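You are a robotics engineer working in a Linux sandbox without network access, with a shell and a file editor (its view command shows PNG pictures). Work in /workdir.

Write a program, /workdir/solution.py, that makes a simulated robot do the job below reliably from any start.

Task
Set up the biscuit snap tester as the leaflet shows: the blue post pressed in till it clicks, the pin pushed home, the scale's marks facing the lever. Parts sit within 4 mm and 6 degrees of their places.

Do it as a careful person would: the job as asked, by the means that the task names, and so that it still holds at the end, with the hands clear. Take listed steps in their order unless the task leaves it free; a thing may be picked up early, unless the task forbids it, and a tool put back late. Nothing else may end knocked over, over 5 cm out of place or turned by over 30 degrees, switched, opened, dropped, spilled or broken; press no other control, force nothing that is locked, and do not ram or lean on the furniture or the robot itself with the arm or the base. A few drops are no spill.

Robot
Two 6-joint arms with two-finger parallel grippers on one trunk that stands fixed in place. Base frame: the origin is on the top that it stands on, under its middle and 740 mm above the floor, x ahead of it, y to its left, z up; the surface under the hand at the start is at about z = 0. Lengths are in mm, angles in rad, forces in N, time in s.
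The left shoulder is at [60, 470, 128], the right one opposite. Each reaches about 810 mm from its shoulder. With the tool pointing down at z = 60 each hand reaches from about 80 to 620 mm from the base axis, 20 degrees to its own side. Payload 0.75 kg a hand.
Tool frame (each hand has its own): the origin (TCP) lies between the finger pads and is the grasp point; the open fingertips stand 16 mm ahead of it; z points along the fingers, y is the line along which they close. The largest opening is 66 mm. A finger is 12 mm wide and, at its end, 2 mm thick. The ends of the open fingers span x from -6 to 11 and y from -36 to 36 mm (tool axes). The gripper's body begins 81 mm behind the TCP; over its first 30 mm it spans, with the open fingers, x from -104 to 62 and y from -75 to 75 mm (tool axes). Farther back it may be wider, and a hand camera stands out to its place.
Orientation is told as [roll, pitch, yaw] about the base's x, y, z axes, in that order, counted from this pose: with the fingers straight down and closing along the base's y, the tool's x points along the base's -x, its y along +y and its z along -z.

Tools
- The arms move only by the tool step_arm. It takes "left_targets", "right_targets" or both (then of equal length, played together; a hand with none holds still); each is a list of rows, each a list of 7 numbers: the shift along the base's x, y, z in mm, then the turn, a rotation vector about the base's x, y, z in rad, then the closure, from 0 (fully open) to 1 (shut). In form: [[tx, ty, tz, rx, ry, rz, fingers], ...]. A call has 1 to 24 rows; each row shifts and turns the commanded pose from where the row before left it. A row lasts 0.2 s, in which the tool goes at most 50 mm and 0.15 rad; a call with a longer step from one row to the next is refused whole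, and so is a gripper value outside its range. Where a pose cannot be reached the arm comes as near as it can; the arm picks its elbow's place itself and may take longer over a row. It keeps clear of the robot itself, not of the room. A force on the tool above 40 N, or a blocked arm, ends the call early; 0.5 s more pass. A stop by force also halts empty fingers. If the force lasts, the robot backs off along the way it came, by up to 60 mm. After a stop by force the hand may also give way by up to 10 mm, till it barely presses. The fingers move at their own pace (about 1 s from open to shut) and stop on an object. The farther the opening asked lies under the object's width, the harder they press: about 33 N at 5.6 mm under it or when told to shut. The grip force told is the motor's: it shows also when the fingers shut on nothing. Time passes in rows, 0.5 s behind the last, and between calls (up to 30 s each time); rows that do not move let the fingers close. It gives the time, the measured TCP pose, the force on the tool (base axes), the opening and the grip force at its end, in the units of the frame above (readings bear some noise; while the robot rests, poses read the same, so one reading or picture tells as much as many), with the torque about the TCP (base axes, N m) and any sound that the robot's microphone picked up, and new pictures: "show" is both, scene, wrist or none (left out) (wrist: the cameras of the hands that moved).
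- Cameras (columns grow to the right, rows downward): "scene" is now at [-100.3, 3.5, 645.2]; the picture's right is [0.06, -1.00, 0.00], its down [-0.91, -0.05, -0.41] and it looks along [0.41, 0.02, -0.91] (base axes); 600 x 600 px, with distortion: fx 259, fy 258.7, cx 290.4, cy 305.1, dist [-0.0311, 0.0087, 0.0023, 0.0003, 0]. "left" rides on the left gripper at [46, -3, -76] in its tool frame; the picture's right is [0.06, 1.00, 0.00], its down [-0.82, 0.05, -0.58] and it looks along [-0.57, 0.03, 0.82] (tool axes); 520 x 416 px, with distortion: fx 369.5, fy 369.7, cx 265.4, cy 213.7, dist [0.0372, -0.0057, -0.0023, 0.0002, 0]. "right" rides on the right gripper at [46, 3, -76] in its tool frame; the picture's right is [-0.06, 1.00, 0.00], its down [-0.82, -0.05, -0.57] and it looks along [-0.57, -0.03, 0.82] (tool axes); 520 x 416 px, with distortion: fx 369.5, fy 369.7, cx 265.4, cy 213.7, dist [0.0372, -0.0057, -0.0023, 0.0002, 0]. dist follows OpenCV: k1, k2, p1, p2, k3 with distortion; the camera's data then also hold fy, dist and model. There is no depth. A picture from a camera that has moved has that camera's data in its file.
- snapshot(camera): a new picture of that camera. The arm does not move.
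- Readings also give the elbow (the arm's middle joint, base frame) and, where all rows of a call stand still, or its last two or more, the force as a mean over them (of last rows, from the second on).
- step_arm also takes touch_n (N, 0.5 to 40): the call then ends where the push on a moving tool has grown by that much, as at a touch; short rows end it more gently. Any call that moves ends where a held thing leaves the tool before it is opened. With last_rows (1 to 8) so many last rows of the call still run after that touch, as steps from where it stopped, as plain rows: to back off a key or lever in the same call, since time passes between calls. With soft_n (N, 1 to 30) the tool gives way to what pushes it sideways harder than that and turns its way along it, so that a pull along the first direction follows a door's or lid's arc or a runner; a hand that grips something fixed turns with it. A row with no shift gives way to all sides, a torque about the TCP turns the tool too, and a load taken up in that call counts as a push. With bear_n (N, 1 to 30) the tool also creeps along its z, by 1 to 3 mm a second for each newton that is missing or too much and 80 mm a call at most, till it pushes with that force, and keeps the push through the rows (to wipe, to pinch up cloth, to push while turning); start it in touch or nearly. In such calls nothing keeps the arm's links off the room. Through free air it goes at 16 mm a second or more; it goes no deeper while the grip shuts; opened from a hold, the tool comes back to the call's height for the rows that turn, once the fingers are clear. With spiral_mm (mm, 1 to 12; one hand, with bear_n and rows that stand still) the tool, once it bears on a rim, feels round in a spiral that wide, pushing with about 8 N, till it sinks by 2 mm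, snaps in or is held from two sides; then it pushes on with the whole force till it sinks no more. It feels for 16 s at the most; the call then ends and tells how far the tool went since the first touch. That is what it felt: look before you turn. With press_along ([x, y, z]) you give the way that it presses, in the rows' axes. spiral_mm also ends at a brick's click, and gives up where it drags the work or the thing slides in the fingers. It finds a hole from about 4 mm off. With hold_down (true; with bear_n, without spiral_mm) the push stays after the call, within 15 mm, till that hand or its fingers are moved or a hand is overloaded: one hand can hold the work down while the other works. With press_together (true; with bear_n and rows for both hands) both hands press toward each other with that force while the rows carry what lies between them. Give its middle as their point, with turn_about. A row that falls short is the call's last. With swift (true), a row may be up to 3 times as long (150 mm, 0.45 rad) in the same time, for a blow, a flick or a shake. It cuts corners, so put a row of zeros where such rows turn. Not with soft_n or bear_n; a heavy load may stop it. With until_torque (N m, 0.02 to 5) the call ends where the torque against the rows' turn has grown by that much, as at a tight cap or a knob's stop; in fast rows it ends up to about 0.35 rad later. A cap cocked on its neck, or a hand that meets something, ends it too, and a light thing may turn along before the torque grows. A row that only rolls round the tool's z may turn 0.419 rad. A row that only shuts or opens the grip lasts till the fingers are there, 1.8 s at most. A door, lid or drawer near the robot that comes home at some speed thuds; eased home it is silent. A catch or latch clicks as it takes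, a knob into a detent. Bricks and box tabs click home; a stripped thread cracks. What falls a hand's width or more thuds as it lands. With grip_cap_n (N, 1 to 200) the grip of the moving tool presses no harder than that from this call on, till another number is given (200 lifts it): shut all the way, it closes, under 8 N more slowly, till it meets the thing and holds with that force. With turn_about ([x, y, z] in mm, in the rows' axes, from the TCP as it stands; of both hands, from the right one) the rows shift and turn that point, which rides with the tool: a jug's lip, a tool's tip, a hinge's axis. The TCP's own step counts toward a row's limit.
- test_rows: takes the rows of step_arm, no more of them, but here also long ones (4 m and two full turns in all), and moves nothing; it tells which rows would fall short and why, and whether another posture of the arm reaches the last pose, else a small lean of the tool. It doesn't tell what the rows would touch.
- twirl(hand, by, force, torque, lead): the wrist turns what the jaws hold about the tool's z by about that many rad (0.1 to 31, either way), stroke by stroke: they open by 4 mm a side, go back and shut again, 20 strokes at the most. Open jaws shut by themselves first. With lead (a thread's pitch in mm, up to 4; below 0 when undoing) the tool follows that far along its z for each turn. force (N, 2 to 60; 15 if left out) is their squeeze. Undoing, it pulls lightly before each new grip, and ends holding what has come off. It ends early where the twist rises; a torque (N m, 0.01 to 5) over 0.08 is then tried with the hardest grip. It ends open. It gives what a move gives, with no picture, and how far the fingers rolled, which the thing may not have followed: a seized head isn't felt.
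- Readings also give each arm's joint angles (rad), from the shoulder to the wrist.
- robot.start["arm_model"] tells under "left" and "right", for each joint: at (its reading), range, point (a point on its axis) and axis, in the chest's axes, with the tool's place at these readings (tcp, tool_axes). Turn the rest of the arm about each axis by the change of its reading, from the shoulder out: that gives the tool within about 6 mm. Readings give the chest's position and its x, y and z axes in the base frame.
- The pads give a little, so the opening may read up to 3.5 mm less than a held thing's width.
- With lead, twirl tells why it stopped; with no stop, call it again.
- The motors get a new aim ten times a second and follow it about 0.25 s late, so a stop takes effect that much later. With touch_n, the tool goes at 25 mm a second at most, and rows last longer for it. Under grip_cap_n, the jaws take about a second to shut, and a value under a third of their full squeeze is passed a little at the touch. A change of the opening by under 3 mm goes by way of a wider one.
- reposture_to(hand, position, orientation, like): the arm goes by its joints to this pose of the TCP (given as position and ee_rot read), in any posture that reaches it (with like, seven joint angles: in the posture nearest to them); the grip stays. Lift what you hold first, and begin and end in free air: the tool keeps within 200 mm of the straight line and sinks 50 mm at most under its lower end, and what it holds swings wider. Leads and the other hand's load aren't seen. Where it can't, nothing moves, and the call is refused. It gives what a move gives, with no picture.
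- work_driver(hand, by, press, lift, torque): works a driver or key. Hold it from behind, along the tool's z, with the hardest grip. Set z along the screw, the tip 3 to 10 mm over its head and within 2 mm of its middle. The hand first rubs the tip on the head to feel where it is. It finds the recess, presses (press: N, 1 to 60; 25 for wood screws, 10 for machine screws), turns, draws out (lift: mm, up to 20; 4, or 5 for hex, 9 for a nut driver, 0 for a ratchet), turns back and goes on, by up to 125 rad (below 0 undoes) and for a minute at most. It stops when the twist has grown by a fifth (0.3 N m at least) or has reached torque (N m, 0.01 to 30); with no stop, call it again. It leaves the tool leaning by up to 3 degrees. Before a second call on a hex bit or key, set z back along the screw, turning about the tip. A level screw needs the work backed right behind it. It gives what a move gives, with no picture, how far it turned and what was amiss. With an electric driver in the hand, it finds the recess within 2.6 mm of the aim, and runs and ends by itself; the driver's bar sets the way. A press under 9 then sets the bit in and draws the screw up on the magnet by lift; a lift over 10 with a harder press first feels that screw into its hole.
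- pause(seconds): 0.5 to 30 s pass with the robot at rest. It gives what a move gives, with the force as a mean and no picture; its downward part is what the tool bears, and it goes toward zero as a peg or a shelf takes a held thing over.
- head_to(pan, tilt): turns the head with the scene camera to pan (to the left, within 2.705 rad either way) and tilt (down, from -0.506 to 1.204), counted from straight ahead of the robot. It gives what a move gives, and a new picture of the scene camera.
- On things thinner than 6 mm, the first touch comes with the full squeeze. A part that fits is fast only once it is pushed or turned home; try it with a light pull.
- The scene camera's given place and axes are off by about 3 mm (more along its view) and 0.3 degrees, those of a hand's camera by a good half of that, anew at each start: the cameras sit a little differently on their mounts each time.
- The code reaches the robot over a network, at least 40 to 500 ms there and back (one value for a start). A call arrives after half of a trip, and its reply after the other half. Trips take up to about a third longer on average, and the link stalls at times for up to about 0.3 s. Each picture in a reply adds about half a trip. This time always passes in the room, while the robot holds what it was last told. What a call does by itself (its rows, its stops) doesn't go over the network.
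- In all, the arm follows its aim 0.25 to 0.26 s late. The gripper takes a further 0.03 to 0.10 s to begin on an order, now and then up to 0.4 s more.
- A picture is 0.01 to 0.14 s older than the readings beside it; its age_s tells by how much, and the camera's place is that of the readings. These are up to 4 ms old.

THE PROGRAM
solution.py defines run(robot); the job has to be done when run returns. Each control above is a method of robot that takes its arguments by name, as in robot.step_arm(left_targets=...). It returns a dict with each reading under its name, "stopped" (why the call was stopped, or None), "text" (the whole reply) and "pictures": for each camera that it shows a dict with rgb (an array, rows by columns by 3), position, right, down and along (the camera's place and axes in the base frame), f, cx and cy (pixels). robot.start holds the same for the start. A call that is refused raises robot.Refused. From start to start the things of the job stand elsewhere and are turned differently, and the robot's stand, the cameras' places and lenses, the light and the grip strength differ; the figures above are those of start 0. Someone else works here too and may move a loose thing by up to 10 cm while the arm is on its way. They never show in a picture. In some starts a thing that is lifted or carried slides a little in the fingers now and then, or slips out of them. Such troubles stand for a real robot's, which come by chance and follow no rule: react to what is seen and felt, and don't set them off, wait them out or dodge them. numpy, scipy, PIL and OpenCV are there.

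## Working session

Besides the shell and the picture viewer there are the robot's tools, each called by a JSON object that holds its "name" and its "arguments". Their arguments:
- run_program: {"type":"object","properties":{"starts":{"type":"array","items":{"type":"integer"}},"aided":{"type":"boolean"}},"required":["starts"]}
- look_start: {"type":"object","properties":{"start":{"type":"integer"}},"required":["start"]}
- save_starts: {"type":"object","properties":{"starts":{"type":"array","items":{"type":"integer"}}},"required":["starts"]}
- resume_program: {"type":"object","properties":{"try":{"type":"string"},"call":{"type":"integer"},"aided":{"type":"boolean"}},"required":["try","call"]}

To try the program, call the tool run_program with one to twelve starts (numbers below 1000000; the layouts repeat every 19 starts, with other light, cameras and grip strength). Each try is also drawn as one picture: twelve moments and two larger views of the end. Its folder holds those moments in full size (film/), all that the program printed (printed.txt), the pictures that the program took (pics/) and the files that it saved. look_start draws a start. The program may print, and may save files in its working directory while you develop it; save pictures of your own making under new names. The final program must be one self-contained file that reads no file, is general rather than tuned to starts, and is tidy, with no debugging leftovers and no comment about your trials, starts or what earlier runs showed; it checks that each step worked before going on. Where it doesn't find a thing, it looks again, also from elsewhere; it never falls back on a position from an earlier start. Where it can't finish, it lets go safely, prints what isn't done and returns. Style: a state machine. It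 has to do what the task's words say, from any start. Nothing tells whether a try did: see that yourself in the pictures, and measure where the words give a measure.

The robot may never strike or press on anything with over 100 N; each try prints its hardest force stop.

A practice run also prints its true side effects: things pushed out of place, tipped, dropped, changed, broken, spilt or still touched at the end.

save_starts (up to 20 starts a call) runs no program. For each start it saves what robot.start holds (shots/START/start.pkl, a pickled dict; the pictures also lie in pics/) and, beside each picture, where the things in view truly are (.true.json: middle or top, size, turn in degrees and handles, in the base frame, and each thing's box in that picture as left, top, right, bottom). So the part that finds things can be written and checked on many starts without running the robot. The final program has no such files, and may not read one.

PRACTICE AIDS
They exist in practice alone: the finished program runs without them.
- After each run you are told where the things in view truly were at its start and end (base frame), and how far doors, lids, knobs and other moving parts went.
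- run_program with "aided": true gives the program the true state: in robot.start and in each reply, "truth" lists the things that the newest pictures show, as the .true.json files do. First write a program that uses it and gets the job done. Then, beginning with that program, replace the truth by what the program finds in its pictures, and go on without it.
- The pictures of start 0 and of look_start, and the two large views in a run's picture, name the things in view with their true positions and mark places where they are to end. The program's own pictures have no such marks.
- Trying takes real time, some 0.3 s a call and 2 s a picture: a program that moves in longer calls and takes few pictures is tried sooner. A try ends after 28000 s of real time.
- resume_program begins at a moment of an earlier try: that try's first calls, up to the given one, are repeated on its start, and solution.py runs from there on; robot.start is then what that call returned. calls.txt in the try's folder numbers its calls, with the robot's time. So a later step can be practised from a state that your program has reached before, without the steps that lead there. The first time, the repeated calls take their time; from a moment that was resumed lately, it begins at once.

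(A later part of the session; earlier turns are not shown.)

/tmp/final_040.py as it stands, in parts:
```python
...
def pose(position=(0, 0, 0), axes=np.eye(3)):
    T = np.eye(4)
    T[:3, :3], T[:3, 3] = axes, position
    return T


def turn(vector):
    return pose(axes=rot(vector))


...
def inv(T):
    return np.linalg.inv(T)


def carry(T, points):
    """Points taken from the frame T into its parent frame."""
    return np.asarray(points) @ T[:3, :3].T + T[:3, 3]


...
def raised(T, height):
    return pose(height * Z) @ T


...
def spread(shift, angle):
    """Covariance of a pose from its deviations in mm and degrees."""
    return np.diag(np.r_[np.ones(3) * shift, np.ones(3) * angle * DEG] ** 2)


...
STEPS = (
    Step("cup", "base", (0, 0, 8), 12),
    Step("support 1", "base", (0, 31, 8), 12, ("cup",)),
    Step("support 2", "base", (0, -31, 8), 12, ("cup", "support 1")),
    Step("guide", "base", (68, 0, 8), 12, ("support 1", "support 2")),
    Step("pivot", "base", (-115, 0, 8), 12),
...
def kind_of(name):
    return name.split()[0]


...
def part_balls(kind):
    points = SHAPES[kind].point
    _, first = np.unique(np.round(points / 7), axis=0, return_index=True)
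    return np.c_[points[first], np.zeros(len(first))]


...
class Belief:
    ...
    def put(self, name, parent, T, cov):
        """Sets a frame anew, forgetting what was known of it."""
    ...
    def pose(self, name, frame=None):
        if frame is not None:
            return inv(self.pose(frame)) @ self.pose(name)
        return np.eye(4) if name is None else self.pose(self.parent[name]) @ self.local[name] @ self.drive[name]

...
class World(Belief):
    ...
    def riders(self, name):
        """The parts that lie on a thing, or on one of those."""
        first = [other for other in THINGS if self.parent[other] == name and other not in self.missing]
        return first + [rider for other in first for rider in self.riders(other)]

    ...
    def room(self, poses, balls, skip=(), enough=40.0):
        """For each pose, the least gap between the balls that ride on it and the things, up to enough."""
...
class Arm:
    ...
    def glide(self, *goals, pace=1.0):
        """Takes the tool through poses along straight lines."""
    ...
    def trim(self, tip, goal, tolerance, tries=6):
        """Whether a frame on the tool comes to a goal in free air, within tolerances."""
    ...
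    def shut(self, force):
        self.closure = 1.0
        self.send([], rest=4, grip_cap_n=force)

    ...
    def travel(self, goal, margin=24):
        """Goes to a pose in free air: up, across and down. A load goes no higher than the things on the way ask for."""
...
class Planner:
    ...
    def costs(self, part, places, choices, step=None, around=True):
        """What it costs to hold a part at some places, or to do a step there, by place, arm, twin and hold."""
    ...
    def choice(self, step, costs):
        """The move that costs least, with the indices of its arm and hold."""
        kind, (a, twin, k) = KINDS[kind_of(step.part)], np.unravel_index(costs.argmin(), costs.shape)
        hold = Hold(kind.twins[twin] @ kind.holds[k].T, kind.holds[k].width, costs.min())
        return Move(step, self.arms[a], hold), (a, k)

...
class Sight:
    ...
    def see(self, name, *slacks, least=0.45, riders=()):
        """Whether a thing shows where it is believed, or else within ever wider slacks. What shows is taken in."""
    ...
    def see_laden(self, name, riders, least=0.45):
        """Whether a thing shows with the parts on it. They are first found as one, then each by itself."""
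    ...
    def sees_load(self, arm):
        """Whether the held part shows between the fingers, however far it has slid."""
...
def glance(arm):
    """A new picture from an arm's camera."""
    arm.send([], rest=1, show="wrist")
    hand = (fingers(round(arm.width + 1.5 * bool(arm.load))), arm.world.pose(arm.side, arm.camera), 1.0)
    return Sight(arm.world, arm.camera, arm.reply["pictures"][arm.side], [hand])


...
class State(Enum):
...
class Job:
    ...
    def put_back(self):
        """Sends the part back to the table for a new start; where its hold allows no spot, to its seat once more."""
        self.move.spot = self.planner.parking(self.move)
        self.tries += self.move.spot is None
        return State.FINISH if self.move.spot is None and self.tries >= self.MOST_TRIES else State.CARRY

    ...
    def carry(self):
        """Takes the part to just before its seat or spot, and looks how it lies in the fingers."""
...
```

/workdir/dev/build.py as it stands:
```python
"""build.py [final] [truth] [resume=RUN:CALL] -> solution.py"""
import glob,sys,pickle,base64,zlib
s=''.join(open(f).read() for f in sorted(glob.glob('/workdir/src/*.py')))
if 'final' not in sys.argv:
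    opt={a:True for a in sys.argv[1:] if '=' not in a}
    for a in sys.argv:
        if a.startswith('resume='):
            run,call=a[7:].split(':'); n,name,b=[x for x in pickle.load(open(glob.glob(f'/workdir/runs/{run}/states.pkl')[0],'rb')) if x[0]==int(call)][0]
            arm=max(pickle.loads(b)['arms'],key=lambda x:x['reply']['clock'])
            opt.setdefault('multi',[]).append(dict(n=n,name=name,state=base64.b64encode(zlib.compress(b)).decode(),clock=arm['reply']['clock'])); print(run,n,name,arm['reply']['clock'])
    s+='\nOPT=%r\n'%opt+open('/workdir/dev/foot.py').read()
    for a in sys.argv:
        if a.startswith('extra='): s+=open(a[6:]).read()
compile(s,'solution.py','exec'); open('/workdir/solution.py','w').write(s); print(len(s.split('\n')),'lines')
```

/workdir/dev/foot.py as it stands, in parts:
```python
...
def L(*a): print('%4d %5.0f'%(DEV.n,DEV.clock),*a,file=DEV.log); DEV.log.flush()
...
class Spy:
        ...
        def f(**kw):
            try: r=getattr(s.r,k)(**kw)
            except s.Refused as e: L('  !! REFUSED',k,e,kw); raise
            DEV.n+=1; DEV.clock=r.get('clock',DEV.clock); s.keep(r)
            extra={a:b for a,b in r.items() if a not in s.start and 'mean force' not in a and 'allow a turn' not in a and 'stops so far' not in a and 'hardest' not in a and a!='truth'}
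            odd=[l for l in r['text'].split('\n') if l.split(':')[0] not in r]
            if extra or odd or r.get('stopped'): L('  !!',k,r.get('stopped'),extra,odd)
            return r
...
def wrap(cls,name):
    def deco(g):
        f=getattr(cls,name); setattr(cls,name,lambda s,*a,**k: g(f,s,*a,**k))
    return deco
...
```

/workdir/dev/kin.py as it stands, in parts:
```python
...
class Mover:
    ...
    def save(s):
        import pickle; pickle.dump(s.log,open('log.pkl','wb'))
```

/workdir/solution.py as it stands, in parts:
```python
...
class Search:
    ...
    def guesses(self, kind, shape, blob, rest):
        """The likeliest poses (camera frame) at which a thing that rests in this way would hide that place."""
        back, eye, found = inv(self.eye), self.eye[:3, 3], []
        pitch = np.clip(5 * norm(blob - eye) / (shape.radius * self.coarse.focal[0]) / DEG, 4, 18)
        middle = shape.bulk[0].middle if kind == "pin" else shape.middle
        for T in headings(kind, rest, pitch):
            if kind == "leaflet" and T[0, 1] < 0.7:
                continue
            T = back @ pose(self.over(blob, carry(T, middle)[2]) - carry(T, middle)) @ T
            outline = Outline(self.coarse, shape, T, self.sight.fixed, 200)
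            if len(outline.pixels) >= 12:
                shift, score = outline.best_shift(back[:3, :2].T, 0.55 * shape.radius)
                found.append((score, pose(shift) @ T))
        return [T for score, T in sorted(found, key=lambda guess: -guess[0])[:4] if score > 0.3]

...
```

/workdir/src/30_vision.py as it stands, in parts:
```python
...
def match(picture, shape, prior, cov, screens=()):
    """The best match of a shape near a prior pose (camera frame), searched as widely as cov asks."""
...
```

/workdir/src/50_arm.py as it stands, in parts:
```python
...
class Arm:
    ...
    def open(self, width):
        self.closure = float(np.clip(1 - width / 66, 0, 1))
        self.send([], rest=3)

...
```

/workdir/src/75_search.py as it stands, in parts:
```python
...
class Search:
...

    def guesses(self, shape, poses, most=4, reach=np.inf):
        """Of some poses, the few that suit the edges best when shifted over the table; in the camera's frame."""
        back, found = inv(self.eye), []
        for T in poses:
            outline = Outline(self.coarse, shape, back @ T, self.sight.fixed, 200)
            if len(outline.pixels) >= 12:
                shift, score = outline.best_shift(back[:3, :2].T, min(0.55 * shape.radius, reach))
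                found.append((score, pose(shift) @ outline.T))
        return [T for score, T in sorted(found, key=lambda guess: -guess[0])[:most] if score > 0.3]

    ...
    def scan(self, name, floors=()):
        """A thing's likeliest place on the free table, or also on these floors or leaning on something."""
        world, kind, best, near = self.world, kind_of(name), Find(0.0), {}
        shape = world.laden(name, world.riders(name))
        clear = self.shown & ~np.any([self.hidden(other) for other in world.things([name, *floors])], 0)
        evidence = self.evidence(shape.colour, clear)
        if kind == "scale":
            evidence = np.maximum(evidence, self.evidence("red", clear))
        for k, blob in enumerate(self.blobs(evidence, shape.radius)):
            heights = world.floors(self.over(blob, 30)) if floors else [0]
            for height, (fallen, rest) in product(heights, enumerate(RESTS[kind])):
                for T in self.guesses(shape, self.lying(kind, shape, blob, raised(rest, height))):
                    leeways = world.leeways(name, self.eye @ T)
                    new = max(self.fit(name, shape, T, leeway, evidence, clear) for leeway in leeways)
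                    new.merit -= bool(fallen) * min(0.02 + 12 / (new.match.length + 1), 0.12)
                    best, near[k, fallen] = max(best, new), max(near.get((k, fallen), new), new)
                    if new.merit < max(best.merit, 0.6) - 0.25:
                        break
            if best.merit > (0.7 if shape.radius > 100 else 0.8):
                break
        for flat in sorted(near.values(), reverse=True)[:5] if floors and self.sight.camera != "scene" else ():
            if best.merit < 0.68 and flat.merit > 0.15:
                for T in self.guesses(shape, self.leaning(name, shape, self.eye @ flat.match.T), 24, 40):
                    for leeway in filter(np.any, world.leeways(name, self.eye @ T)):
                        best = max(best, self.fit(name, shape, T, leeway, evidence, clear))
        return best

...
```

View /workdir/pics/m.png

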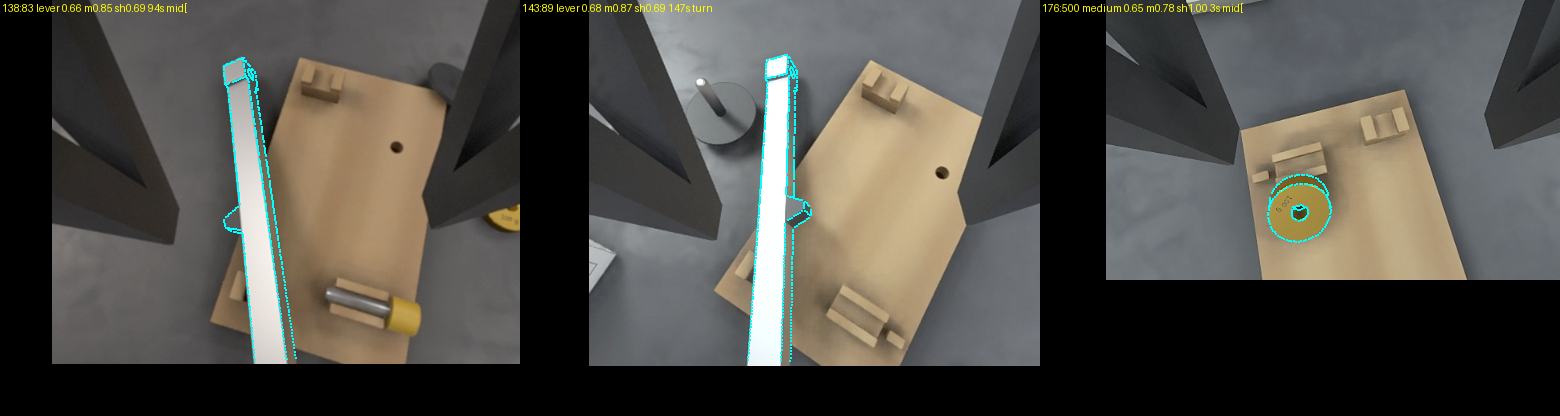

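```bash
cd /workdir; python3 - <<'E'
p='src/75_search.py'; s=open(p).read()
s=s.replace('def guesses(self, shape, poses, most=4, reach=np.inf):','def guesses(self, shape, poses, most=4):')
s=s.replace('min(0.55 * shape.radius, reach))','0.55 * shape.radius)')
s=s.replace('flat.match.T), 24, 40):','flat.match.T), 24):')
open(p,'w').write(s)
E
grep -n '"base"\|"holder"\|FLOORS' -A1 src/21_models.py src/22_parts.py | head -50; grep -n "^STEPS" -A18 src/22_parts.py; grep -n "def travel" -A22 src/50_arm.py; cat dev/lp; grep -n "def run" -B2 -A25 dev/foot.py | tail -50
```

```text
src/21_models.py:28:    "base": Shape("white", Block(310, 120, (0, 20)), pocket(-115, 0, 27, 33), pocket(0, 0, 71, 39),
src/21_models.py-29-                  pocket(0, 31, 45, 13), pocket(0, -31, 45, 13), pocket(68, 0, 17, 29), pocket(118, 44, 45, 17)),
--
src/21_models.py:44:    "holder": Shape("wood", Block(200, 120, (0, 18)), Block((41.5, 50.5), (-34.5, -25.5), (3, 18), axis=2, hollow=True),
src/21_models.py-45-                    Block((-81, -67), (21, 49), (18, 34)), Block((67, 81), (21, 49), (18, 34)),
--
src/21_models.py:56:CRADLES = {"holder": {"lever": (3.5, 35, 43), "pin": (-65, -42, 34)}, "rest": {"biscuit": (0, 0, 13.3)}}
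src/21_models.py:57:FLOORS = ("base", *CRADLES)  # things that a part may fall onto
src/21_models.py-58-RED_BAND = np.array(list(product(range(-15, 16, 6), [-3], (30, 35, 40))))  # on the scale's marked side
--
src/22_parts.py:97:    Step("cup", "base", (0, 0, 8), 12),
src/22_parts.py:98:    Step("support 1", "base", (0, 31, 8), 12, ("cup",)),
src/22_parts.py:99:    Step("support 2", "base", (0, -31, 8), 12, ("cup", "support 1")),
src/22_parts.py:100:    Step("guide", "base", (68, 0, 8), 12, ("support 1", "support 2")),
src/22_parts.py:101:    Step("pivot", "base", (-115, 0, 8), 12),
src/22_parts.py:102:    Step("biscuit", "base", (0, 0, 48), 5, ("support 1", "support 2", "guide")),
src/22_parts.py:103:    Step("lever", "base", (-11.5, 0, 80), 24, ("pivot", "guide", "support 1", "support 2")),
src/22_parts.py-104-    Step("pin", "pivot", (0, -16, 72), 38, ("pivot", "lever"), (0, 1, 0)),
src/22_parts.py:105:    Step("scale", "base", (118, 44, 8), 12, ("guide",)),
src/22_parts.py-106-    Step("carrier", "lever", (129.5, 0, -3), 12, ("guide", "scale", "lever")),
--
src/22_parts.py:112:THINGS = ("base", "leaflet", "holder", "rest", "cup", "scale", "pivot", "guide", "support 1", "support 2",
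src/22_parts.py-113-          "large", "medium", "small", "carrier", "lever", "pin", "biscuit")  # the easiest to find come first
96:STEPS = (
97-    Step("cup", "base", (0, 0, 8), 12),
98-    Step("support 1", "base", (0, 31, 8), 12, ("cup",)),
99-    Step("support 2", "base", (0, -31, 8), 12, ("cup", "support 1")),
100-    Step("guide", "base", (68, 0, 8), 12, ("support 1", "support 2")),
101-    Step("pivot", "base", (-115, 0, 8), 12),
102-    Step("biscuit", "base", (0, 0, 48), 5, ("support 1", "support 2", "guide")),
103-    Step("lever", "base", (-11.5, 0, 80), 24, ("pivot", "guide", "support 1", "support 2")),
104-    Step("pin", "pivot", (0, -16, 72), 38, ("pivot", "lever"), (0, 1, 0)),
105-    Step("scale", "base", (118, 44, 8), 12, ("guide",)),
106-    Step("carrier", "lever", (129.5, 0, -3), 12, ("guide", "scale", "lever")),
107-    Step("large", "carrier", (0, 0, 16), 44, ("guide", "scale", "carrier")),
108-    Step("medium", "carrier", (0, 0, 28), 32, ("guide", "scale", "large")),
109-    Step("small", "carrier", (0, 0, 39.8), 20.2, ("guide", "scale", "large", "medium")),
110-)
111-SEATS = {step.part: step.seat for step in STEPS}
112-THINGS = ("base", "leaflet", "holder", "rest", "cup", "scale", "pivot", "guide", "support 1", "support 2",
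113-          "large", "medium", "small", "carrier", "lever", "pin", "biscuit")  # the easiest to find come first
114-
236:    def travel(self, goal, margin=24):
237-        """Goes to a pose in free air: up, across and down. A load goes no higher than the things on the way ask for."""
238-        least = 30 if self.load or norm(offset(goal, self.pose)[:2]) < 120 else 130
239-        skip, balls, best = [self.load, "stand " + self.side], self.balls(), None
240-        for pull, height in sorted(product((0, 70, 150), range(least, 300, 25)), key=sum):
241-            ends = [pose(max(height - lowest(T, balls), 0) * Z) @ T for T in (self.pose, goal)]
242-            inward = [unit(self.chain.wrist(T) * (1, 1, 0)) * np.clip(norm(self.chain.wrist(T)[:2]) - 230, 0, pull)
243-                      for T in ends]
244-            corners = [self.q] + [self.solve(pose(-way) @ T) for T, way in zip(ends, inward)] + [self.solve(goal)]
245-            path = np.concatenate([np.linspace(a, b, int(np.abs(b - a).max() / 0.06) + 2)
246-                                   for a, b in zip(corners, corners[1:])])
247-            gaps = self.gaps(path, skip)
248-            gone = np.cumsum(np.r_[0, norm(np.diff([self.chain.tool(q)[:3, 3] for q in path], axis=0))])
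249-            asked = np.minimum(margin, np.minimum(gaps[0] + 0.25 * gone, gaps[-1] + 0.25 * (gone[-1] - gone)) - 4)
250-            if best is None or (gaps - asked).min() > best[0] + 1:
251-                best = (gaps - asked).min(), corners
252-            if best[0] >= -1:
253-                break
254-        corners = best[1]
255-        self.follow([b for a, b, c in zip(corners, corners[1:], corners[2:]) if min(norm(b - a), norm(c - b)) > 0.02]
256-                    + corners[-1:])
257-        if not self.aim_known:
258-            self.aim_at(self.order)
#!/bin/bash
# short log: no joint columns
/workdir/dev/lg "$@" | sed -E 's/push \[[^]]*\] miss \[[^]]*\] F \[[^]]*\] at/push/; s/ sur / s/; s/ len / l/; s/ sc / /; s/see#/#/; s/ calls / c /'
119-for _st in State:
120-    if _st is not State.END: hook(_st)
121:def run(robot):
122-    DEV.log=open('log.txt','w'); t0=time.time()
123-    try:
124-        spy=Spy(robot)
125-        if 'multi' in OPT: OPT.update(min(OPT['multi'],key=lambda m:abs(m['clock']-robot.start['clock']))); print('resumed',OPT['n'],OPT['clock'],robot.start['clock'])
126-        if 'state' in OPT: spy.start=dict(spy.start,pictures={c:dict(right=X,down=Y,along=Z,position=Z) for c in('left','right')})
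127-        j=DEV.job=Job(spy)
128-        if 'state' in OPT:
129-            import base64,zlib
130-            restore(j,zlib.decompress(base64.b64decode(OPT['state']))); DEV.n=OPT['n']; j.run(State[OPT['name']])
131-        else: j.run()
132-    except Exception: traceback.print_exc(file=sys.stdout); L(traceback.format_exc())
133-    finally:
134-        pickle.dump(dict(pics=DEV.pics,sees=DEV.sees,moves=DEV.moves),open('dev.pkl','wb')); pickle.dump(DEV.states,open('states.pkl','wb'))
135-        print('calls',DEV.n,'pics',len(DEV.pics),'sim',DEV.clock,'cpu %.0f real %.0f'%(time.process_time(),time.time()-t0))
```

```bash
cd /workdir; cat > dev/x_lean.py <<'E'

# practice: parts are let go over the edge of a board, so that they lean; then picked up again and put on the table
class DR: todo=None; rng=None; seeks=0
PARTS=['support 1','guide','carrier','large','medium','small']
@wrap(Job,'choose')
def _(f,s):
    if DR.todo is None:
        DR.rng=np.random.default_rng(int(abs(np.asarray(s.robot.start['pictures']['scene']['rgb']).sum()))%100000)
        DR.todo=list(PARTS); s.done+=[x.part for x in STEPS if x.part not in PARTS]; s.world.clicked=True
        for st in STEPS:
            st.marks=()
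            if st.host!='base' and st.part!='pin': st.host='base'; st.seat=(0,0,60)
    return f(s)
@wrap(Job,'seek')
def _(f,s):
    DR.seeks+=bool(s.world.strayed&s.world.missing)
    if DR.seeks>5: return State.FINISH
    return f(s)
@wrap(Job,'finish')
def _(f,s):
    p=s.goal.part
    if p not in s.done and not s.arm.load:
        L('  GIVEUP',p); print('gave up',p); DR.seeks=0
        s.done.append(p); s.world.missing.discard(p); s.world.put(p,None,DR.where,spread(5,5)); return State.CHOOSE
    return f(s)
@wrap(Job,'carry')
def _(f,s):
    w,arm,p=s.world,s.arm,s.part; DR.seeks=0
    if s.step is not s.goal: return f(s)
    if p not in DR.todo:
        if p not in s.done:
            s.done.append(p); print('picked again',p,'tries',s.tries); L('  PICKED',p); return s.put_back()
        return f(s)
    DR.todo.remove(p); s.tries=1; balls=part_balls(kind_of(p)); C=[]
    for k in range(300):
        fl,hx,hy,z=[('base',155,60,20),('holder',100,60,18)][DR.rng.integers(2)]; o=DR.rng.uniform(1,5); sg=DR.rng.choice([-1,1]); u=DR.rng.uniform(-.8,.8)
        xy=(sg*(hx+o),u*hy) if DR.rng.random()<.35 else (u*hx,sg*(hy+o))
        T=pose(carry(w.pose(fl),np.r_[xy,z+7.]))@turn(Z*DR.rng.uniform(0,6.3))
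        if w.room(T,balls,[p])>4: C.append(T)
    c=s.planner.costs(p,C,[s.move.hold])[:,s.arms.index(arm),0]; T=DR.where=C[np.argmin(np.maximum(c,c.min()+1))]
    arm.travel(raised(T,20)@inv(arm.held)); si=glance(arm); si.sees_load(arm); si.see('base'); si.see_laden('holder',w.riders('holder'))
    arm.trim(arm.held,T,(1.5,1.5,2,3,3,5),3); arm.open(arm.width+16); arm.glide(raised(arm.pose,70)); arm.shut(200)
    L('  DROP',p,T[:3,3]); raise Stopped
E
export OMP_NUM_THREADS=1 OPENBLAS_NUM_THREADS=1; python3 dev/build.py extra=dev/x_lean.py
```

```text
2500 lines
```

{"name": "run_program", "arguments": {"starts": [185,186,187,188], "aided": true}}

```text
start 185: the program ran to its end; ended at 925 s after 331 calls; force stops 0; side effects: none; picture: runs/041_start185/film.png
truly, at the start (base frame, mm): tester base middle [363.0, 45.0, 10.0], turned 110.0 degrees; guide post middle [203.0, 175.0, 43.0], turned -71.0 degrees; biscuit support middle [287.0, 298.0, 23.0], turned 132.0 degrees; biscuit support middle [385.0, 253.0, 23.0], turned -65.0 degrees; crumb cup middle [220.0, 369.0, 14.0], turned -83.0 degrees; scale plate middle [74.0, 307.0, 50.0], turned -169.0 degrees; finger biscuit middle [448.0, 384.0, 19.0], turned -96.0 degrees; lever arm middle [382.0, -339.0, 37.0], turned -88.0 degrees; pivot pin middle [314.0, -272.0, 34.0], turned -88.0 degrees; weight carrier middle [230.0, -249.0, 30.0], turned -22.0 degrees; large weight middle [194.0, -21.0, 6.0], turned -53.0 degrees; medium weight middle [467.0, -290.0, 6.0], turned 68.0 degrees; small weight middle [106.0, 41.0, 5.0], turned 146.0 degrees; pivot post middle [457.0, 250.0, 44.0], turned 28.0 degrees; biscuit rest middle [448.0, 384.0, 7.0], turned -96.0 degrees; leaflet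 middle [594.0, 23.0, 133.0], turned -88.0 degrees
truly, at the end (base frame, mm): tester base middle [363.0, 45.0, 10.0], turned 110.0 degrees; guide post middle [169.0, 87.0, 14.0], turned 60.0 degrees; biscuit support middle [287.0, 298.0, 23.0], turned 132.0 degrees; biscuit support middle [274.0, -75.0, 23.0], turned 149.0 degrees; crumb cup middle [220.0, 369.0, 14.0], turned -83.0 degrees; scale plate middle [74.0, 307.0, 50.0], turned -169.0 degrees; finger biscuit middle [448.0, 384.0, 19.0], turned -96.0 degrees; lever arm middle [382.0, -339.0, 37.0], turned -88.0 degrees; pivot pin middle [314.0, -272.0, 34.0], turned -88.0 degrees; weight carrier middle [239.0, -146.0, 30.0], turned 156.0 degrees; large weight middle [363.0, 44.0, 26.0], turned -163.0 degrees; medium weight middle [205.0, -320.0, 6.0], turned 62.0 degrees; small weight middle [250.0, 245.0, 14.0], turned 60.0 degrees; pivot post middle [457.0, 250.0, 44.0], turned 28.0 degrees; lever holder middle [347.0, -336.0, 20.0], turned -88.0 degrees; biscuit rest middle [448.0, 384.0, 7.0], turned -96.0 degrees
Lost from the fingers: support 1. Looking for it.
picked again support 1 tries 2
Lost from the fingers: guide. Looking for it.
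picked again guide tries 2
Lost from the fingers: carrier. Looking for it.
picked again carrier tries 2
Lost from the fingers: large. Looking for it.
picked again large tries 2
Lost from the fingers: medium. Looking for it.
picked again medium tries 2
Lost from the fingers: small. Looking for it.
picked again small tries 2
The tester is set up.
calls 331 pics 65 sim 924.6 cpu 212 real 1079

start 186: the program ran to its end; ended at 600 s after 257 calls; force stops 0; side effects: none; picture: runs/041_start186/film.png
truly, at the start (base frame, mm): tester base middle [285.0, -48.0, 10.0], turned -91.0 degrees; guide post middle [323.0, 221.0, 43.0], turned -125.0 degrees; biscuit support middle [224.0, 172.0, 23.0], turned -124.0 degrees; biscuit support middle [208.0, 388.0, 23.0], turned 76.0 degrees; crumb cup middle [431.0, 212.0, 14.0], turned 58.0 degrees; scale plate middle [485.0, 363.0, 50.0], turned -148.0 degrees; finger biscuit middle [307.0, 357.0, 19.0], turned -100.0 degrees; lever arm middle [446.0, -383.0, 37.0], turned -99.0 degrees; pivot pin middle [392.0, -304.0, 34.0], turned -99.0 degrees; weight carrier middle [200.0, -466.0, 30.0], turned -44.0 degrees; large weight middle [129.0, -91.0, 6.0], turned 82.0 degrees; medium weight middle [404.0, -24.0, 6.0], turned -86.0 degrees; small weight middle [169.0, -194.0, 5.0], turned -143.0 degrees; pivot post middle [199.0, 453.0, 44.0], turned 9.0 degrees; leaflet middle [597.0, -15.0, 133.0], turned -91.0 degrees; biscuit rest middle [307.0, 357.0, 7.0], turned -100.0 degrees
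truly, at the end (base frame, mm): tester base middle [285.0, -48.0, 10.0], turned -91.0 degrees; guide post middle [48.0, -174.0, 8.0], turned 60.0 degrees; biscuit support middle [224.0, 172.0, 23.0], turned -124.0 degrees; biscuit support middle [151.0, 21.0, 6.0], turned -30.0 degrees; crumb cup middle [431.0, 212.0, 14.0], turned 58.0 degrees; scale plate middle [485.0, 363.0, 50.0], turned -148.0 degrees; finger biscuit middle [307.0, 357.0, 19.0], turned -100.0 degrees; lever arm middle [446.0, -383.0, 37.0], turned -99.0 degrees; pivot pin middle [392.0, -304.0, 34.0], turned -100.0 degrees; weight carrier middle [279.0, -347.0, 30.0], turned -136.0 degrees; large weight middle [285.0, -48.0, 26.0], turned 15.0 degrees; medium weight middle [404.0, -24.0, 6.0], turned -86.0 degrees; small weight middle [169.0, -194.0, 5.0], turned -143.0 degrees; pivot post middle [199.0, 453.0, 44.0], turned 9.0 degrees; biscuit rest middle [307.0, 357.0, 7.0], turned -100.0 degrees; lever holder middle [412.0, -374.0, 20.0], turned -99.0 degrees
Lost from the fingers: support 1. Looking for it.
picked again support 1 tries 2
Lost from the fingers: guide. Looking for it.
picked again guide tries 2
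Lost from the fingers: carrier. Looking for it.
picked again carrier tries 2
Lost from the fingers: large. Looking for it.
picked again large tries 2
gave up medium
gave up small
The tester is set up.
calls 257 pics 55 sim 600.3 cpu 176 real 808

start 187: the program ran to its end; ended at 938 s after 352 calls; force stops 0; side effects: none; picture: runs/041_start187/film.png
truly, at the start (base frame, mm): tester base middle [264.0, 38.0, 10.0], turned -93.0 degrees; guide post middle [224.0, 252.0, 43.0], turned -63.0 degrees; biscuit support middle [417.0, 107.0, 23.0], turned 60.0 degrees; biscuit support middle [226.0, 355.0, 23.0], turned -150.0 degrees; crumb cup middle [42.0, 286.0, 14.0], turned 110.0 degrees; scale plate middle [362.0, 219.0, 50.0], turned 106.0 degrees; finger biscuit middle [436.0, 330.0, 19.0], turned -72.0 degrees; lever arm middle [423.0, -346.0, 37.0], turned -107.0 degrees; pivot pin middle [380.0, -261.0, 34.0], turned -107.0 degrees; weight carrier middle [326.0, -443.0, 28.0], turned 9.0 degrees; large weight middle [415.0, -95.0, 6.0], turned 171.0 degrees; medium weight middle [79.0, -202.0, 6.0], turned 4.0 degrees; small weight middle [233.0, -155.0, 5.0], turned 98.0 degrees; pivot post middle [414.0, 4.0, 44.0], turned 50.0 degrees; biscuit rest middle [436.0, 330.0, 7.0], turned -72.0 degrees; leaflet middle [596.0, 34.0, 133.0], turned -87.0 degrees
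truly, at the end (base frame, mm): 
Lost from the fingers: support 1. Looking for it.
picked again support 1 tries 2
Lost from the fingers: guide. Looking for it.
picked again guide tries 2
Lost from the fingers: carrier. Looking for it.
picked again carrier tries 2
Lost from the fingers: large. Looking for it.
picked again large tries 2
Lost from the fingers: medium. Looking for it.
picked again medium tries 2
Lost from the fingers: small. Looking for it.
picked again small tries 2
The tester is set up.
calls 352 pics 76 sim 937.9 cpu 244 real 1118

start 188: the program ran to its end; ended at 720 s after 287 calls; force stops 0; side effects: none; picture: runs/041_start188/film.png
truly, at the start (base frame, mm): tester base middle [220.0, 136.0, 10.0], turned -98.0 degrees; guide post middle [373.0, 383.0, 43.0], turned -61.0 degrees; biscuit support middle [206.0, 485.0, 23.0], turned 146.0 degrees; biscuit support middle [374.0, 160.0, 23.0], turned -141.0 degrees; crumb cup middle [577.0, 453.0, 14.0], turned 63.0 degrees; scale plate middle [41.0, 318.0, 50.0], turned -62.0 degrees; finger biscuit middle [404.0, 462.0, 19.0], turned -65.0 degrees; lever arm middle [356.0, -179.0, 37.0], turned -89.0 degrees; pivot pin middle [288.0, -112.0, 34.0], turned -89.0 degrees; weight carrier middle [203.0, -389.0, 30.0], turned 28.0 degrees; large weight middle [398.0, 20.0, 6.0], turned -70.0 degrees; medium weight middle [163.0, -303.0, 6.0], turned -5.0 degrees; small weight middle [204.0, -127.0, 5.0], turned -48.0 degrees; pivot post middle [251.0, 385.0, 44.0], turned 167.0 degrees; lever holder middle [320.0, -176.0, 20.0], turned -89.0 degrees; leaflet middle [592.0, 158.0, 133.0], turned -89.0 degrees
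truly, at the end (base frame, mm): tester base middle [220.0, 136.0, 10.0], turned -98.0 degrees; guide post middle [67.0, 147.0, 8.0], turned -90.0 degrees; biscuit support middle [92.0, -227.0, 6.0], turned 30.0 degrees; biscuit support middle [374.0, 160.0, 23.0], turned -141.0 degrees; crumb cup middle [577.0, 453.0, 14.0], turned 63.0 degrees; scale plate middle [41.0, 318.0, 50.0], turned -62.0 degrees; finger biscuit middle [404.0, 462.0, 19.0], turned -65.0 degrees; lever arm middle [356.0, -179.0, 37.0], turned -89.0 degrees; pivot pin middle [288.0, -111.0, 34.0], turned -89.0 degrees; weight carrier middle [453.0, -207.0, 30.0], turned 83.0 degrees; large weight middle [219.0, 136.0, 26.0], turned -152.0 degrees; medium weight middle [163.0, -303.0, 6.0], turned -5.0 degrees; small weight middle [204.0, -127.0, 5.0], turned -48.0 degrees; pivot post middle [251.0, 385.0, 44.0], turned 167.0 degrees; biscuit rest middle [404.0, 462.0, 7.0], turned -65.0 degrees; lever holder middle [320.0, -176.0, 20.0], turned -89.0 degrees
Lost from the fingers: support 1. Looking for it.
picked again support 1 tries 2
Lost from the fingers: support 1. Looking for it.
Lost from the fingers: guide. Looking for it.
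picked again guide tries 2
Lost from the fingers: carrier. Looking for it.
picked again carrier tries 2
Lost from the fingers: large. Looking for it.
picked again large tries 2
gave up medium
gave up small
The tester is set up.
calls 287 pics 61 sim 719.7 cpu 185 real 922
```

```bash
cd /workdir; for r in 185 186 187 188; do echo == $r; grep -h "DROP\|PICKED\|GIVEUP\|search p" runs/041_start$r/log.txt | awk '$1>12' | cut -c1-110; done
```

```text
== 185
  31   107   DROP support 1 [306.2  33.1  27.1]
  36   115    search p11 support 1 True 0.85 [306.   20.4   6. ] up -0.00 0.8s
  49   153   PICKED support 1
  77   222   DROP guide [309.8  29.9  26.9]
  82   230    search p19 guide True 0.83 [302.3  32.2  14. ] up -0.00 1.0s
  93   268   PICKED guide
 129   408   DROP carrier [336.7 -48.3  26.9]
 134   417    search p31 carrier True 0.82 [332.5 -52.2   1.9] up 0.88 1.1s
 143   441   PICKED carrier
 179   543   DROP large [413.4 112.5  27.2]
 184   551    search p40 large True 0.78 [428.4 117.5  10.2] up 0.91 1.1s
 194   580   PICKED large
 237   680    search p48 medium True 0.70 [ 441.5 -229.6   -0. ] up 1.00 1.3s
 254   730   DROP medium [ 314.6 -436.6   24.8]
 259   739    search p52 medium True 0.74 [ 316.2 -444.9   21.8] up -0.63 1.9s
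 269   767   PICKED medium
 301   854   DROP small [327.4 204.1  27.1]
 306   862    search p60 small True 0.68 [322.5 221.9  14. ] up -0.00 1.3s
 317   896   PICKED small
== 186
  32    84   DROP support 1 [ 218.1 -104.6   27.1]
  46   116    search p12 support 1 True 0.83 [207.3 -75.5   6. ] up 0.00 0.5s
  61   151   PICKED support 1
  86   206   DROP guide [223.2 -72.2  27. ]
  91   212    search p20 guide True 0.81 [198.5 -81.6   8. ] up -0.00 0.9s
 104   249   PICKED guide
 136   320   DROP carrier [ 351.5 -356.8   25. ]
 141   326    search p28 carrier False 0.62  up 1.00 16.5s
 144   349    search p29 carrier True 0.71 [ 329.5 -354.6    1.9] up 0.88 5.0s
 155   379   PICKED carrier
 183   445   DROP large [221.2 -72.2  27.1]
 188   451    search p38 large True 0.83 [201.3 -74.9   9.8] up 0.92 1.2s
 200   478   PICKED large
 235   544    search p45 medium True 0.93 [404.6 -24.1  -0. ] up 1.00 0.2s
 237   548    search p46 medium True 0.92 [404.4 -24.1  -0. ] up 1.00 0.2s
 239   552    search p47 medium True 0.93 [404.5 -23.8  -0. ] up 1.00 0.2s
 241   557    search p48 medium True 0.93 [404.8 -23.8  -0. ] up 1.00 0.2s
 243   562    search p49 medium True 0.92 [404.9 -23.6  -0. ] up 1.00 0.2s
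 243   562   GIVEUP medium
 245   571    search p50 small True 0.75 [ 169.3 -194.6   -0. ] up 1.00 0.4s
 247   576    search p51 small True 0.76 [ 169.1 -194.8   -0. ] up 1.00 0.2s
 249   580    search p52 small True 0.80 [ 169.4 -194.7   -0. ] up 1.00 0.3s
 251   585    search p53 small True 0.76 [ 169.4 -194.3   -0. ] up 1.00 0.4s
 253   591    search p54 small True 0.76 [ 169.4 -194.5   -0. ] up 1.00 0.4s
 253   591   GIVEUP small
== 187
  15    55    search p9 carrier False 0.56  up 1.00 4.7s
  17    63    search p10 carrier False 0.44  up 1.00 4.0s
  19    73    search p11 carrier False 0.35  up 1.00 5.4s
  21    82    search p12 carrier False 0.41  up 1.00 3.3s
  31   114    search p16 carrier False 0.33  up 1.00 4.5s
  35   128    search p17 carrier False 0.34  up 1.00 3.5s
  39   140    search p18 carrier False 0.34  up 1.00 4.2s
  43   153    search p19 carrier False 0.24  up 1.00 4.4s
  47   166    search p20 carrier False 0.42  up 1.00 3.5s
  51   177    search p21 carrier True 0.76 [ 339.4 -427.2    1.9] up 0.88 5.6s
  73   232   DROP support 1 [324.1 -29.   27. ]
  78   239    search p26 support 1 True 0.76 [330.  -77.5   6. ] up 0.00 1.4s
  90   279   PICKED support 1
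 121   351   DROP guide [326.8 112.9  27. ]
 126   358    search p34 guide True 0.90 [354.9 116.1  14. ] up 0.00 1.1s
 136   390   PICKED guide
 166   464   DROP carrier [196.6 -30.7  27.2]
 171   471    search p42 carrier True 0.77 [193.6 -31.1   2.5] up 0.86 11.3s
 188   526   PICKED carrier
 220   613   DROP large [ 334.1 -308.9   25.1]
 225   621    search p51 large True 0.70 [ 328.5 -307.7   12.4] up 0.85 1.8s
 235   653   PICKED large
 281   770   DROP medium [ 320.6 -352.6   25.1]
 286   778    search p62 medium True 0.74 [ 318.7 -356.2   13.5] up 0.68 1.4s
 295   802   PICKED medium
 323   874   DROP small [ 222.9 -115.4   27.1]
 328   881    search p70 small True 0.70 [ 225.  -157.3   -0. ] up 1.00 0.2s
 338   910   PICKED small
== 188
  28    78   DROP support 1 [212.9 -22.3  27.1]
  33    85    search p9 support 1 True 0.80 [221.6 -23.    6. ] up -0.00 0.4s
  50   138   PICKED support 1
  57   150    search p14 support 1 True 0.84 [180.  -34.9   6. ] up 0.00 0.6s
  79   208   DROP guide [147.   50.6  27.1]
  84   215    search p19 guide True 0.82 [125.8  27.4   8. ] up -0.00 1.2s
  95   244   PICKED guide
 124   314   DROP carrier [ 261.  -225.5   25. ]
 129   322    search p27 carrier True 0.77 [ 231.3 -223.5    1.9] up 0.88 11.0s
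 139   359   PICKED carrier
 167   428   DROP large [274.5  40.1  27.2]
 172   435    search p35 large True 0.82 [281.   39.4  13.1] up 0.84 1.6s
 183   463   PICKED large
 244   602    search p47 medium True 0.83 [ 164.2 -301.4   -0. ] up 1.00 0.2s
 246   606    search p48 medium True 0.83 [ 164.  -301.4   -0. ] up 1.00 0.2s
 248   611    search p49 medium True 0.81 [ 163.6 -301.3   -0. ] up 1.00 0.2s
 250   617    search p50 medium True 0.82 [ 163.6 -301.2   -0. ] up 1.00 0.2s
 252   622    search p51 medium True 0.81 [ 163.6 -301.5   -0. ] up 1.00 0.2s
 252   622   GIVEUP medium
 275   690    search p56 small True 0.83 [ 205.9 -127.5   -0. ] up 1.00 0.2s
 277   695    search p57 small True 0.83 [ 205.9 -127.6   -0. ] up 1.00 0.2s
 279   701    search p58 small True 0.83 [ 206.  -127.4   -0. ] up 1.00 0.2s
 281   706    search p59 small True 0.84 [ 205.9 -127.6   -0. ] up 1.00 0.2s
 283   711    search p60 small True 0.80 [ 205.9 -127.5   -0. ] up 1.00 0.7s
 283   711   GIVEUP small
```

```bash
cd /workdir; grep -n "PICKED large" -B14 -A45 runs/041_start186/log.txt | grep -v "see#" | cut -c1-190 | head -70; grep -n "large" src/22_parts.py src/21_models.py
```

```text
253- 188   451    search p38 large True 0.83 [201.3 -74.9   9.8] up 0.92 1.2s
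254- 188   451 CHOOSE large right
255- 188   451   plan large right w 50 lean -11 cost 0.2 [193.4 -74.1  26.3] spot None
256- 188   451 APPROACH large right
260- 191   460   plan large right w 50 lean -12 cost 0.2 [195.2 -74.5  26.5] spot None
261- 191   460 GRASP large right
262- 193   466   trim 1 calls 1.0 [ 1.6  0.5 -6.3 -0.2  0.2  0.4] -> [ 0.2  0.1  0.3 -0.1  0.2 -0. ]
265- 198   475   trim 3 calls 1.0 [ 2.1  1.  -4.6 -0.2 -0.4 -1.2] -> [-0.2 -0.2  0.  -0.3 -0.1 -0. ]
266- 199   477   shut 48.6 32.9
267: 200   478   PICKED large
268- 200   478 CARRY large right
272- 202   484 FIT large right
273- 203   487   trim 1 calls 1.0 [-1.2  1.4 15.  -0.2  0.3 -0.3] -> [-0.6 -0.4  1.8  0.4  0.3 -1.4]
277- 205   490   trim 1 calls 1.0 [-0.6 -0.6  6.1  0.4  0.3 -1.4] -> [-0.5 -0.2  0.8  0.2 -0.2 -1.8]
278- 206   492   push [ 0.   3.4  0.  -2.7  0.  22.9] miss [ 0.4 -1.3 -0.5 -4.3 -0.6  2. ] F [-2.22, -3.55, -0.86] at [-0.   0.8 46.3  0.2 -0.4 -3.1]
279- 207   493   push [ 0.   3.2  0.   3.3  1.7 -7.2] miss [-0.4 -0.7  0.5  3.8 -2.9 -5.6] F [-1.68, -2.06, -0.32] at [-0.7 -0.2 45.1 -0.1 -0.3 -2.5]
280- 208   495   push [ 0.   3.1  0.  -2.6  2.  -6. ] miss [-0.1 -0.1 -1.1  1.1  1.3  2.5] F [-2.92, -5.36, -1.95] at [-0.1 -0.2 43.8 -0.1 -0.7 -2.3]
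281- 209   496   push [  0.    3.5   0.    0.    0.  -24.7] miss [ 0.2 -1.4  0.   1.  -0.2 -1.3] F [-1.45, -2.22, 0.51] at [-0.3 -0.3 42.9  0.1 -0.7 -0.8]
282- 210   497   push [ 0.   3.4  0.  -1.9  0.  -0.6] miss [-0.   1.1 -0.  -0.7 -0.3 -2.8] F [-2.97, -4.27, -1.32] at [ 0.1  0.1 40.7  0.1 -1.  -0.6]
283- 211   498   push [ 0.   3.5  0.   1.   0.  -8.5] miss [-0.  -2.4  0.2 -0.7 -1.7  1.1] F [-1.06, -1.88, 0.89] at [-0.2  0.3 40.2  0.2 -1.  -0.2]
284- 212   500   push [ 0.   3.5  0.   0.   0.  26.1] miss [-0.4 -2.9  1.3  2.1 -2.7 -1.7] F [0.36, 0.84, 1.51] at [-0.5  0.1 39.6 -0.1 -0.9 -1.6]
285- 213   502   push [  0.    0.   14.1   0.  -17.    0. ] miss [ 0.1 -0.5 -3.2  0.5  6.   0.9] F [3.56, 5.94, 0.59] at [ 0.2 -0.3 36.7 -0.2 -0.9 -1.7]
286- 214   503   push [  0.    0.   14.6   0.  -21.6   4.1] miss [-0.3  0.6 -0.8  0.2  2.   0.8] F [3.48, 6.6, 0.47] at [ 0.3 -0.  32.6 -0.1 -0.7 -2.1]
287- 215   504   push [  0.    0.   14.7   1.7 -21.5   1.2] miss [ 0.1 -0.9  2.4 -1.7 -0.7  1.8] F [4.01, 6.32, -0.05] at [ 0.7 -0.1 28.3  0.1 -0.4 -2.4]
288- 216   505   push [  0.    0.   15.1   2.7 -24.1   8.1] miss [ 1.7  0.1 -1.9 -2.8  2.8  5.8] F [4.16, 6.1, 0.17] at [-0.  -0.3 24.8  0.2 -0.  -3.2]
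289- 217   507   push [  0.    0.   14.8   0.  -21.7   4.7] miss [ 0.4 -0.   0.7  0.3 -0.2 -2.9] F [3.78, 6.06, 0.16] at [ 0.  -0.4 20.6  0.4  0.3 -3.5]
290- 218   508   push [  0.    0.   15.    0.  -22.7  13.7] miss [-0.  -0.7  3.6 -0.2 -2.8 -2.4] F [4.09, 6.14, -0.3] at [ 0.5 -0.2 15.9  0.5  0.6 -4.2]
291- 219   510   push [ 0.   8.7  0.   0.  -4.8 15.7] miss [-0.   0.7  1.   0.1 -1.7  3.1] F [-2.43, -4.01, -0.92] at [ 0.1  0.  11.3  0.1  0.4 -5.3]
292- 220   511   push [ 0.   8.5  0.   0.  -2.4  2.6] miss [-0.2 -4.5  0.1  0.2 -8.1  0.8] F [0.64, 0.62, 1.94] at [-1.6  1.1  9.8  0.3  0.7 -5.6]
293- 221   512   push [  0.    7.7   0.    1.1   7.1 -16. ] miss [-0.7 -4.2  0.7  5.5 -5.9 -5.3] F [-1.08, -0.94, 0.38] at [-1.5  0.1  7.9  0.1  0.6 -4.6]
294- 222   514   push [  0.    7.8   0.   -3.3   4.1 -10.5] miss [ 0.3 -4.7  0.1  2.6 -2.   0.7] F [0.27, 0.15, 1.31] at [-0.9 -0.2  6.3  0.1  0.3 -4. ]
295- 223   515   push [ 0.   8.2  0.  -3.4  0.   6.2] miss [ 0.2 -4.9  0.6 -1.1  0.6  2.2] F [-1.14, -2.63, 0.29] at [-0.   0.1  4.4  0.1 -0.  -4.3]
296- 224   517   push [ 0.   6.4  0.   0.  -1.6  4.4] miss [ 0.1 -4.5 -0.2 -0.  -5.9 -1.5] F [-0.35, -0.31, 1.4] at [-1.3  0.9  3.8  0.2  0.2 -4.5]
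297- 225   518   push [ 0.   6.5  0.   0.   6.4 -1.2] miss [-0.2 -2.9  0.2  2.2 -4.2 -0. ] F [-2.44, -3.01, -0.15] at [-0.8  0.3  2.  -0.1 -0.  -4.5]
298- 226   520   push [  0.    3.5   0.    0.    3.6 -29.4] miss [ 0.2 -0.1 -0.2  0.  -1.9  0.9] F [-3.21, -5.13, -1.28] at [-0.4  0.   0.4  0.1 -0.3 -2.9]
299- 226   520 RELEASE large right
300- 228   522   open 64.0 64.3
301- 230   525 CHECK large right
312- 233   534   seat [  3.7 -22.5  -0.7  -2.3  -1.   75.8]
src/22_parts.py:78:    "large": weight(50, 12), "medium": weight(37, 11.8), "small": weight(28, 10.6),
src/22_parts.py:80:WEIGHTS = {"lever": 0.9, "large": 1.0, "medium": 0.5, "small": 0.25}  # N, of the parts that bend an arm
src/22_parts.py:107:    Step("large", "carrier", (0, 0, 16), 44, ("guide", "scale", "carrier")),
src/22_parts.py:108:    Step("medium", "carrier", (0, 0, 28), 32, ("guide", "scale", "large")),
src/22_parts.py:109:    Step("small", "carrier", (0, 0, 39.8), 20.2, ("guide", "scale", "large", "medium")),
src/22_parts.py:113:          "large", "medium", "small", "carrier", "lever", "pin", "biscuit")  # the easiest to find come first
src/22_parts.py:153:    **{kind: resting(kind, 0 * X, 90 * X) for kind in ("large", "medium", "small")},
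src/21_models.py:49:    "large": disc(50, 12), "medium": disc(37, 11.8), "small": disc(28, 10.6),
```

```bash
cd /workdir; ls runs/041_start187/pics | head -50; python3 - <<'E'
from PIL import Image
import glob
fs=sorted(glob.glob('/workdir/runs/041_start187/pics/*.png'))
print(len(fs))
sel=[f for f in fs if int(f.split('/')[-1][:3]) in (3,15,51)] 
ims=[Image.open(f).convert('RGB') for f in sel]
W=sum(i.width for i in ims); S=Image.new('RGB',(W,600)); x=0
for i in ims: S.paste(i,(x,0)); x+=i.width
S.save('/workdir/pics/m.png'); print(sel)
E
grep "search p.* carrier" runs/041_start187/log.txt | head -5;  for r in runs/*_start{54,73,130,149}; do grep -h "search p.* carrier" $r/log.txt | head -1; done
```

```text
000_left.json
000_left.png
000_right.json
000_right.png
000_scene.json
000_scene.png
006_scene.json
006_scene.png
007_scene.json
007_scene.png
008_scene.json
008_scene.png
011_right.json
011_right.png
014_right.json
014_right.png
017_right.json
017_right.png
019_right.json
019_right.png
023_right.json
023_right.png
026_right.json
026_right.png
029_right.json
029_right.png
035_left.json
035_left.png
038_left.json
038_left.png
041_left.json
041_left.png
043_left.json
043_left.png
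049_right.json
049_right.png
054_left.json
054_left.png
059_right.json
059_right.png
064_left.json
064_left.png
069_right.json
069_right.png
074_left.json
074_left.png
078_left.json
078_left.png
082_left.json
082_left.png
76
   5    10    search p3 carrier False 0.45  up 1.00 1.3s
   6    23    search p4 carrier False 0.46  up 1.00 1.9s
   7    27    search p5 carrier False 0.47  up 1.00 2.0s
  15    55    search p9 carrier False 0.56  up 1.00 4.7s
  17    63    search p10 carrier False 0.44  up 1.00 4.0s
   5    10    search p3 carrier False 0.44  up 1.00 1.4s
   5    10    search p3 carrier False 0.52  up 1.00 1.1s
   5     9    search p3 carrier False 0.51  up 1.00 1.3s
   5    11    search p3 carrier False 0.64  up 1.00 1.2sTraceback (most recent call last):
    fh = fp.fileno()
         ^^^^^^^^^
AttributeError: '_idat' object has no attribute 'fileno'

During handling of the above exception, another exception occurred:

Traceback (most recent call last):
  File "<stdin>", line 9, in <module>
ValueError: cannot write empty image
```

View /workdir/pics/m.png

```bash
cd /workdir; python3 - <<'E'
from PIL import Image
import glob
sel=['/workdir/runs/041_start187/pics/%s.png'%n for n in ('019_right','023_right','069_right')]
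ims=[Image.open(f).convert('RGB') for f in sel]
W=sum(i.width for i in ims); S=Image.new('RGB',(W,416)); x=0
for i in ims: S.paste(i.rotate(180),(x,0)); x+=i.width
S.save('/workdir/pics/m.png')
E
for r in runs/*_start{54,73,130,149}; do echo $r; grep -h "search p.* carrier True" $r/log.txt | head -1; done; sed -n 1,200p runs/041_start187/log.txt | grep -n "search p\|SEEK\|SURVEY" | sed -n 15,60p | cut -c1-120; ls shots | tr '\n' ' '
```

```text
runs/021_start54
  51   168    search p21 carrier True 0.71 [ 336.7 -428.9    1.9] up 0.88 3.0s
runs/021_start73
  51   164    search p21 carrier True 0.73 [ 337.7 -428.3    1.9] up 0.88 3.4s
runs/037_start130
  51   172    search p21 carrier True 0.77 [ 336.4 -426.2    1.9] up 0.88 4.5s
runs/038_start149
  49   187    search p20 carrier True 0.77 [ 336.7 -428.1    1.9] up 0.88 4.9s
15:   5    10    search p3 carrier False 0.45  up 1.00 1.3s
16:   6    23    search p4 carrier False 0.46  up 1.00 1.9s
17:   7    27    search p5 carrier False 0.47  up 1.00 2.0s
19:   7    27 SEEK cup right
27:  13    51 SEEK cup right
28:  15    55    search p9 carrier False 0.56  up 1.00 4.7s
30:  15    55 SEEK cup right
31:  17    63    search p10 carrier False 0.44  up 1.00 4.0s
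33:  17    63 SEEK cup right
34:  19    73    search p11 carrier False 0.35  up 1.00 5.4s
36:  19    73 SEEK cup right
37:  21    82    search p12 carrier False 0.41  up 1.00 3.3s
39:  21    82 SEEK cup right
47:  29   109 SEEK cup left
48:  31   114    search p16 carrier False 0.33  up 1.00 4.5s
50:  31   114 SEEK cup left
51:  35   128    search p17 carrier False 0.34  up 1.00 3.5s
53:  35   128 SEEK cup right
54:  39   140    search p18 carrier False 0.34  up 1.00 4.2s
56:  39   140 SEEK cup left
57:  43   153    search p19 carrier False 0.24  up 1.00 4.4s
59:  43   153 SEEK cup right
60:  47   166    search p20 carrier False 0.42  up 1.00 3.5s
62:  47   166 SEEK cup left
63:  51   177    search p21 carrier True 0.76 [ 339.4 -427.2    1.9] up 0.88 5.6s
89:  76   236 SEEK support 1 left
90:  78   239    search p26 support 1 True 0.76 [330.  -77.5   6. ] up 0.00 1.4s
156: 124   355 SEEK guide left
157: 126   358    search p34 guide True 0.90 [354.9 116.1  14. ] up 0.00 1.1s
0 1 10 11 12 13 14 15 16 17 18 2 3 4 5 6 7 8 9 
```

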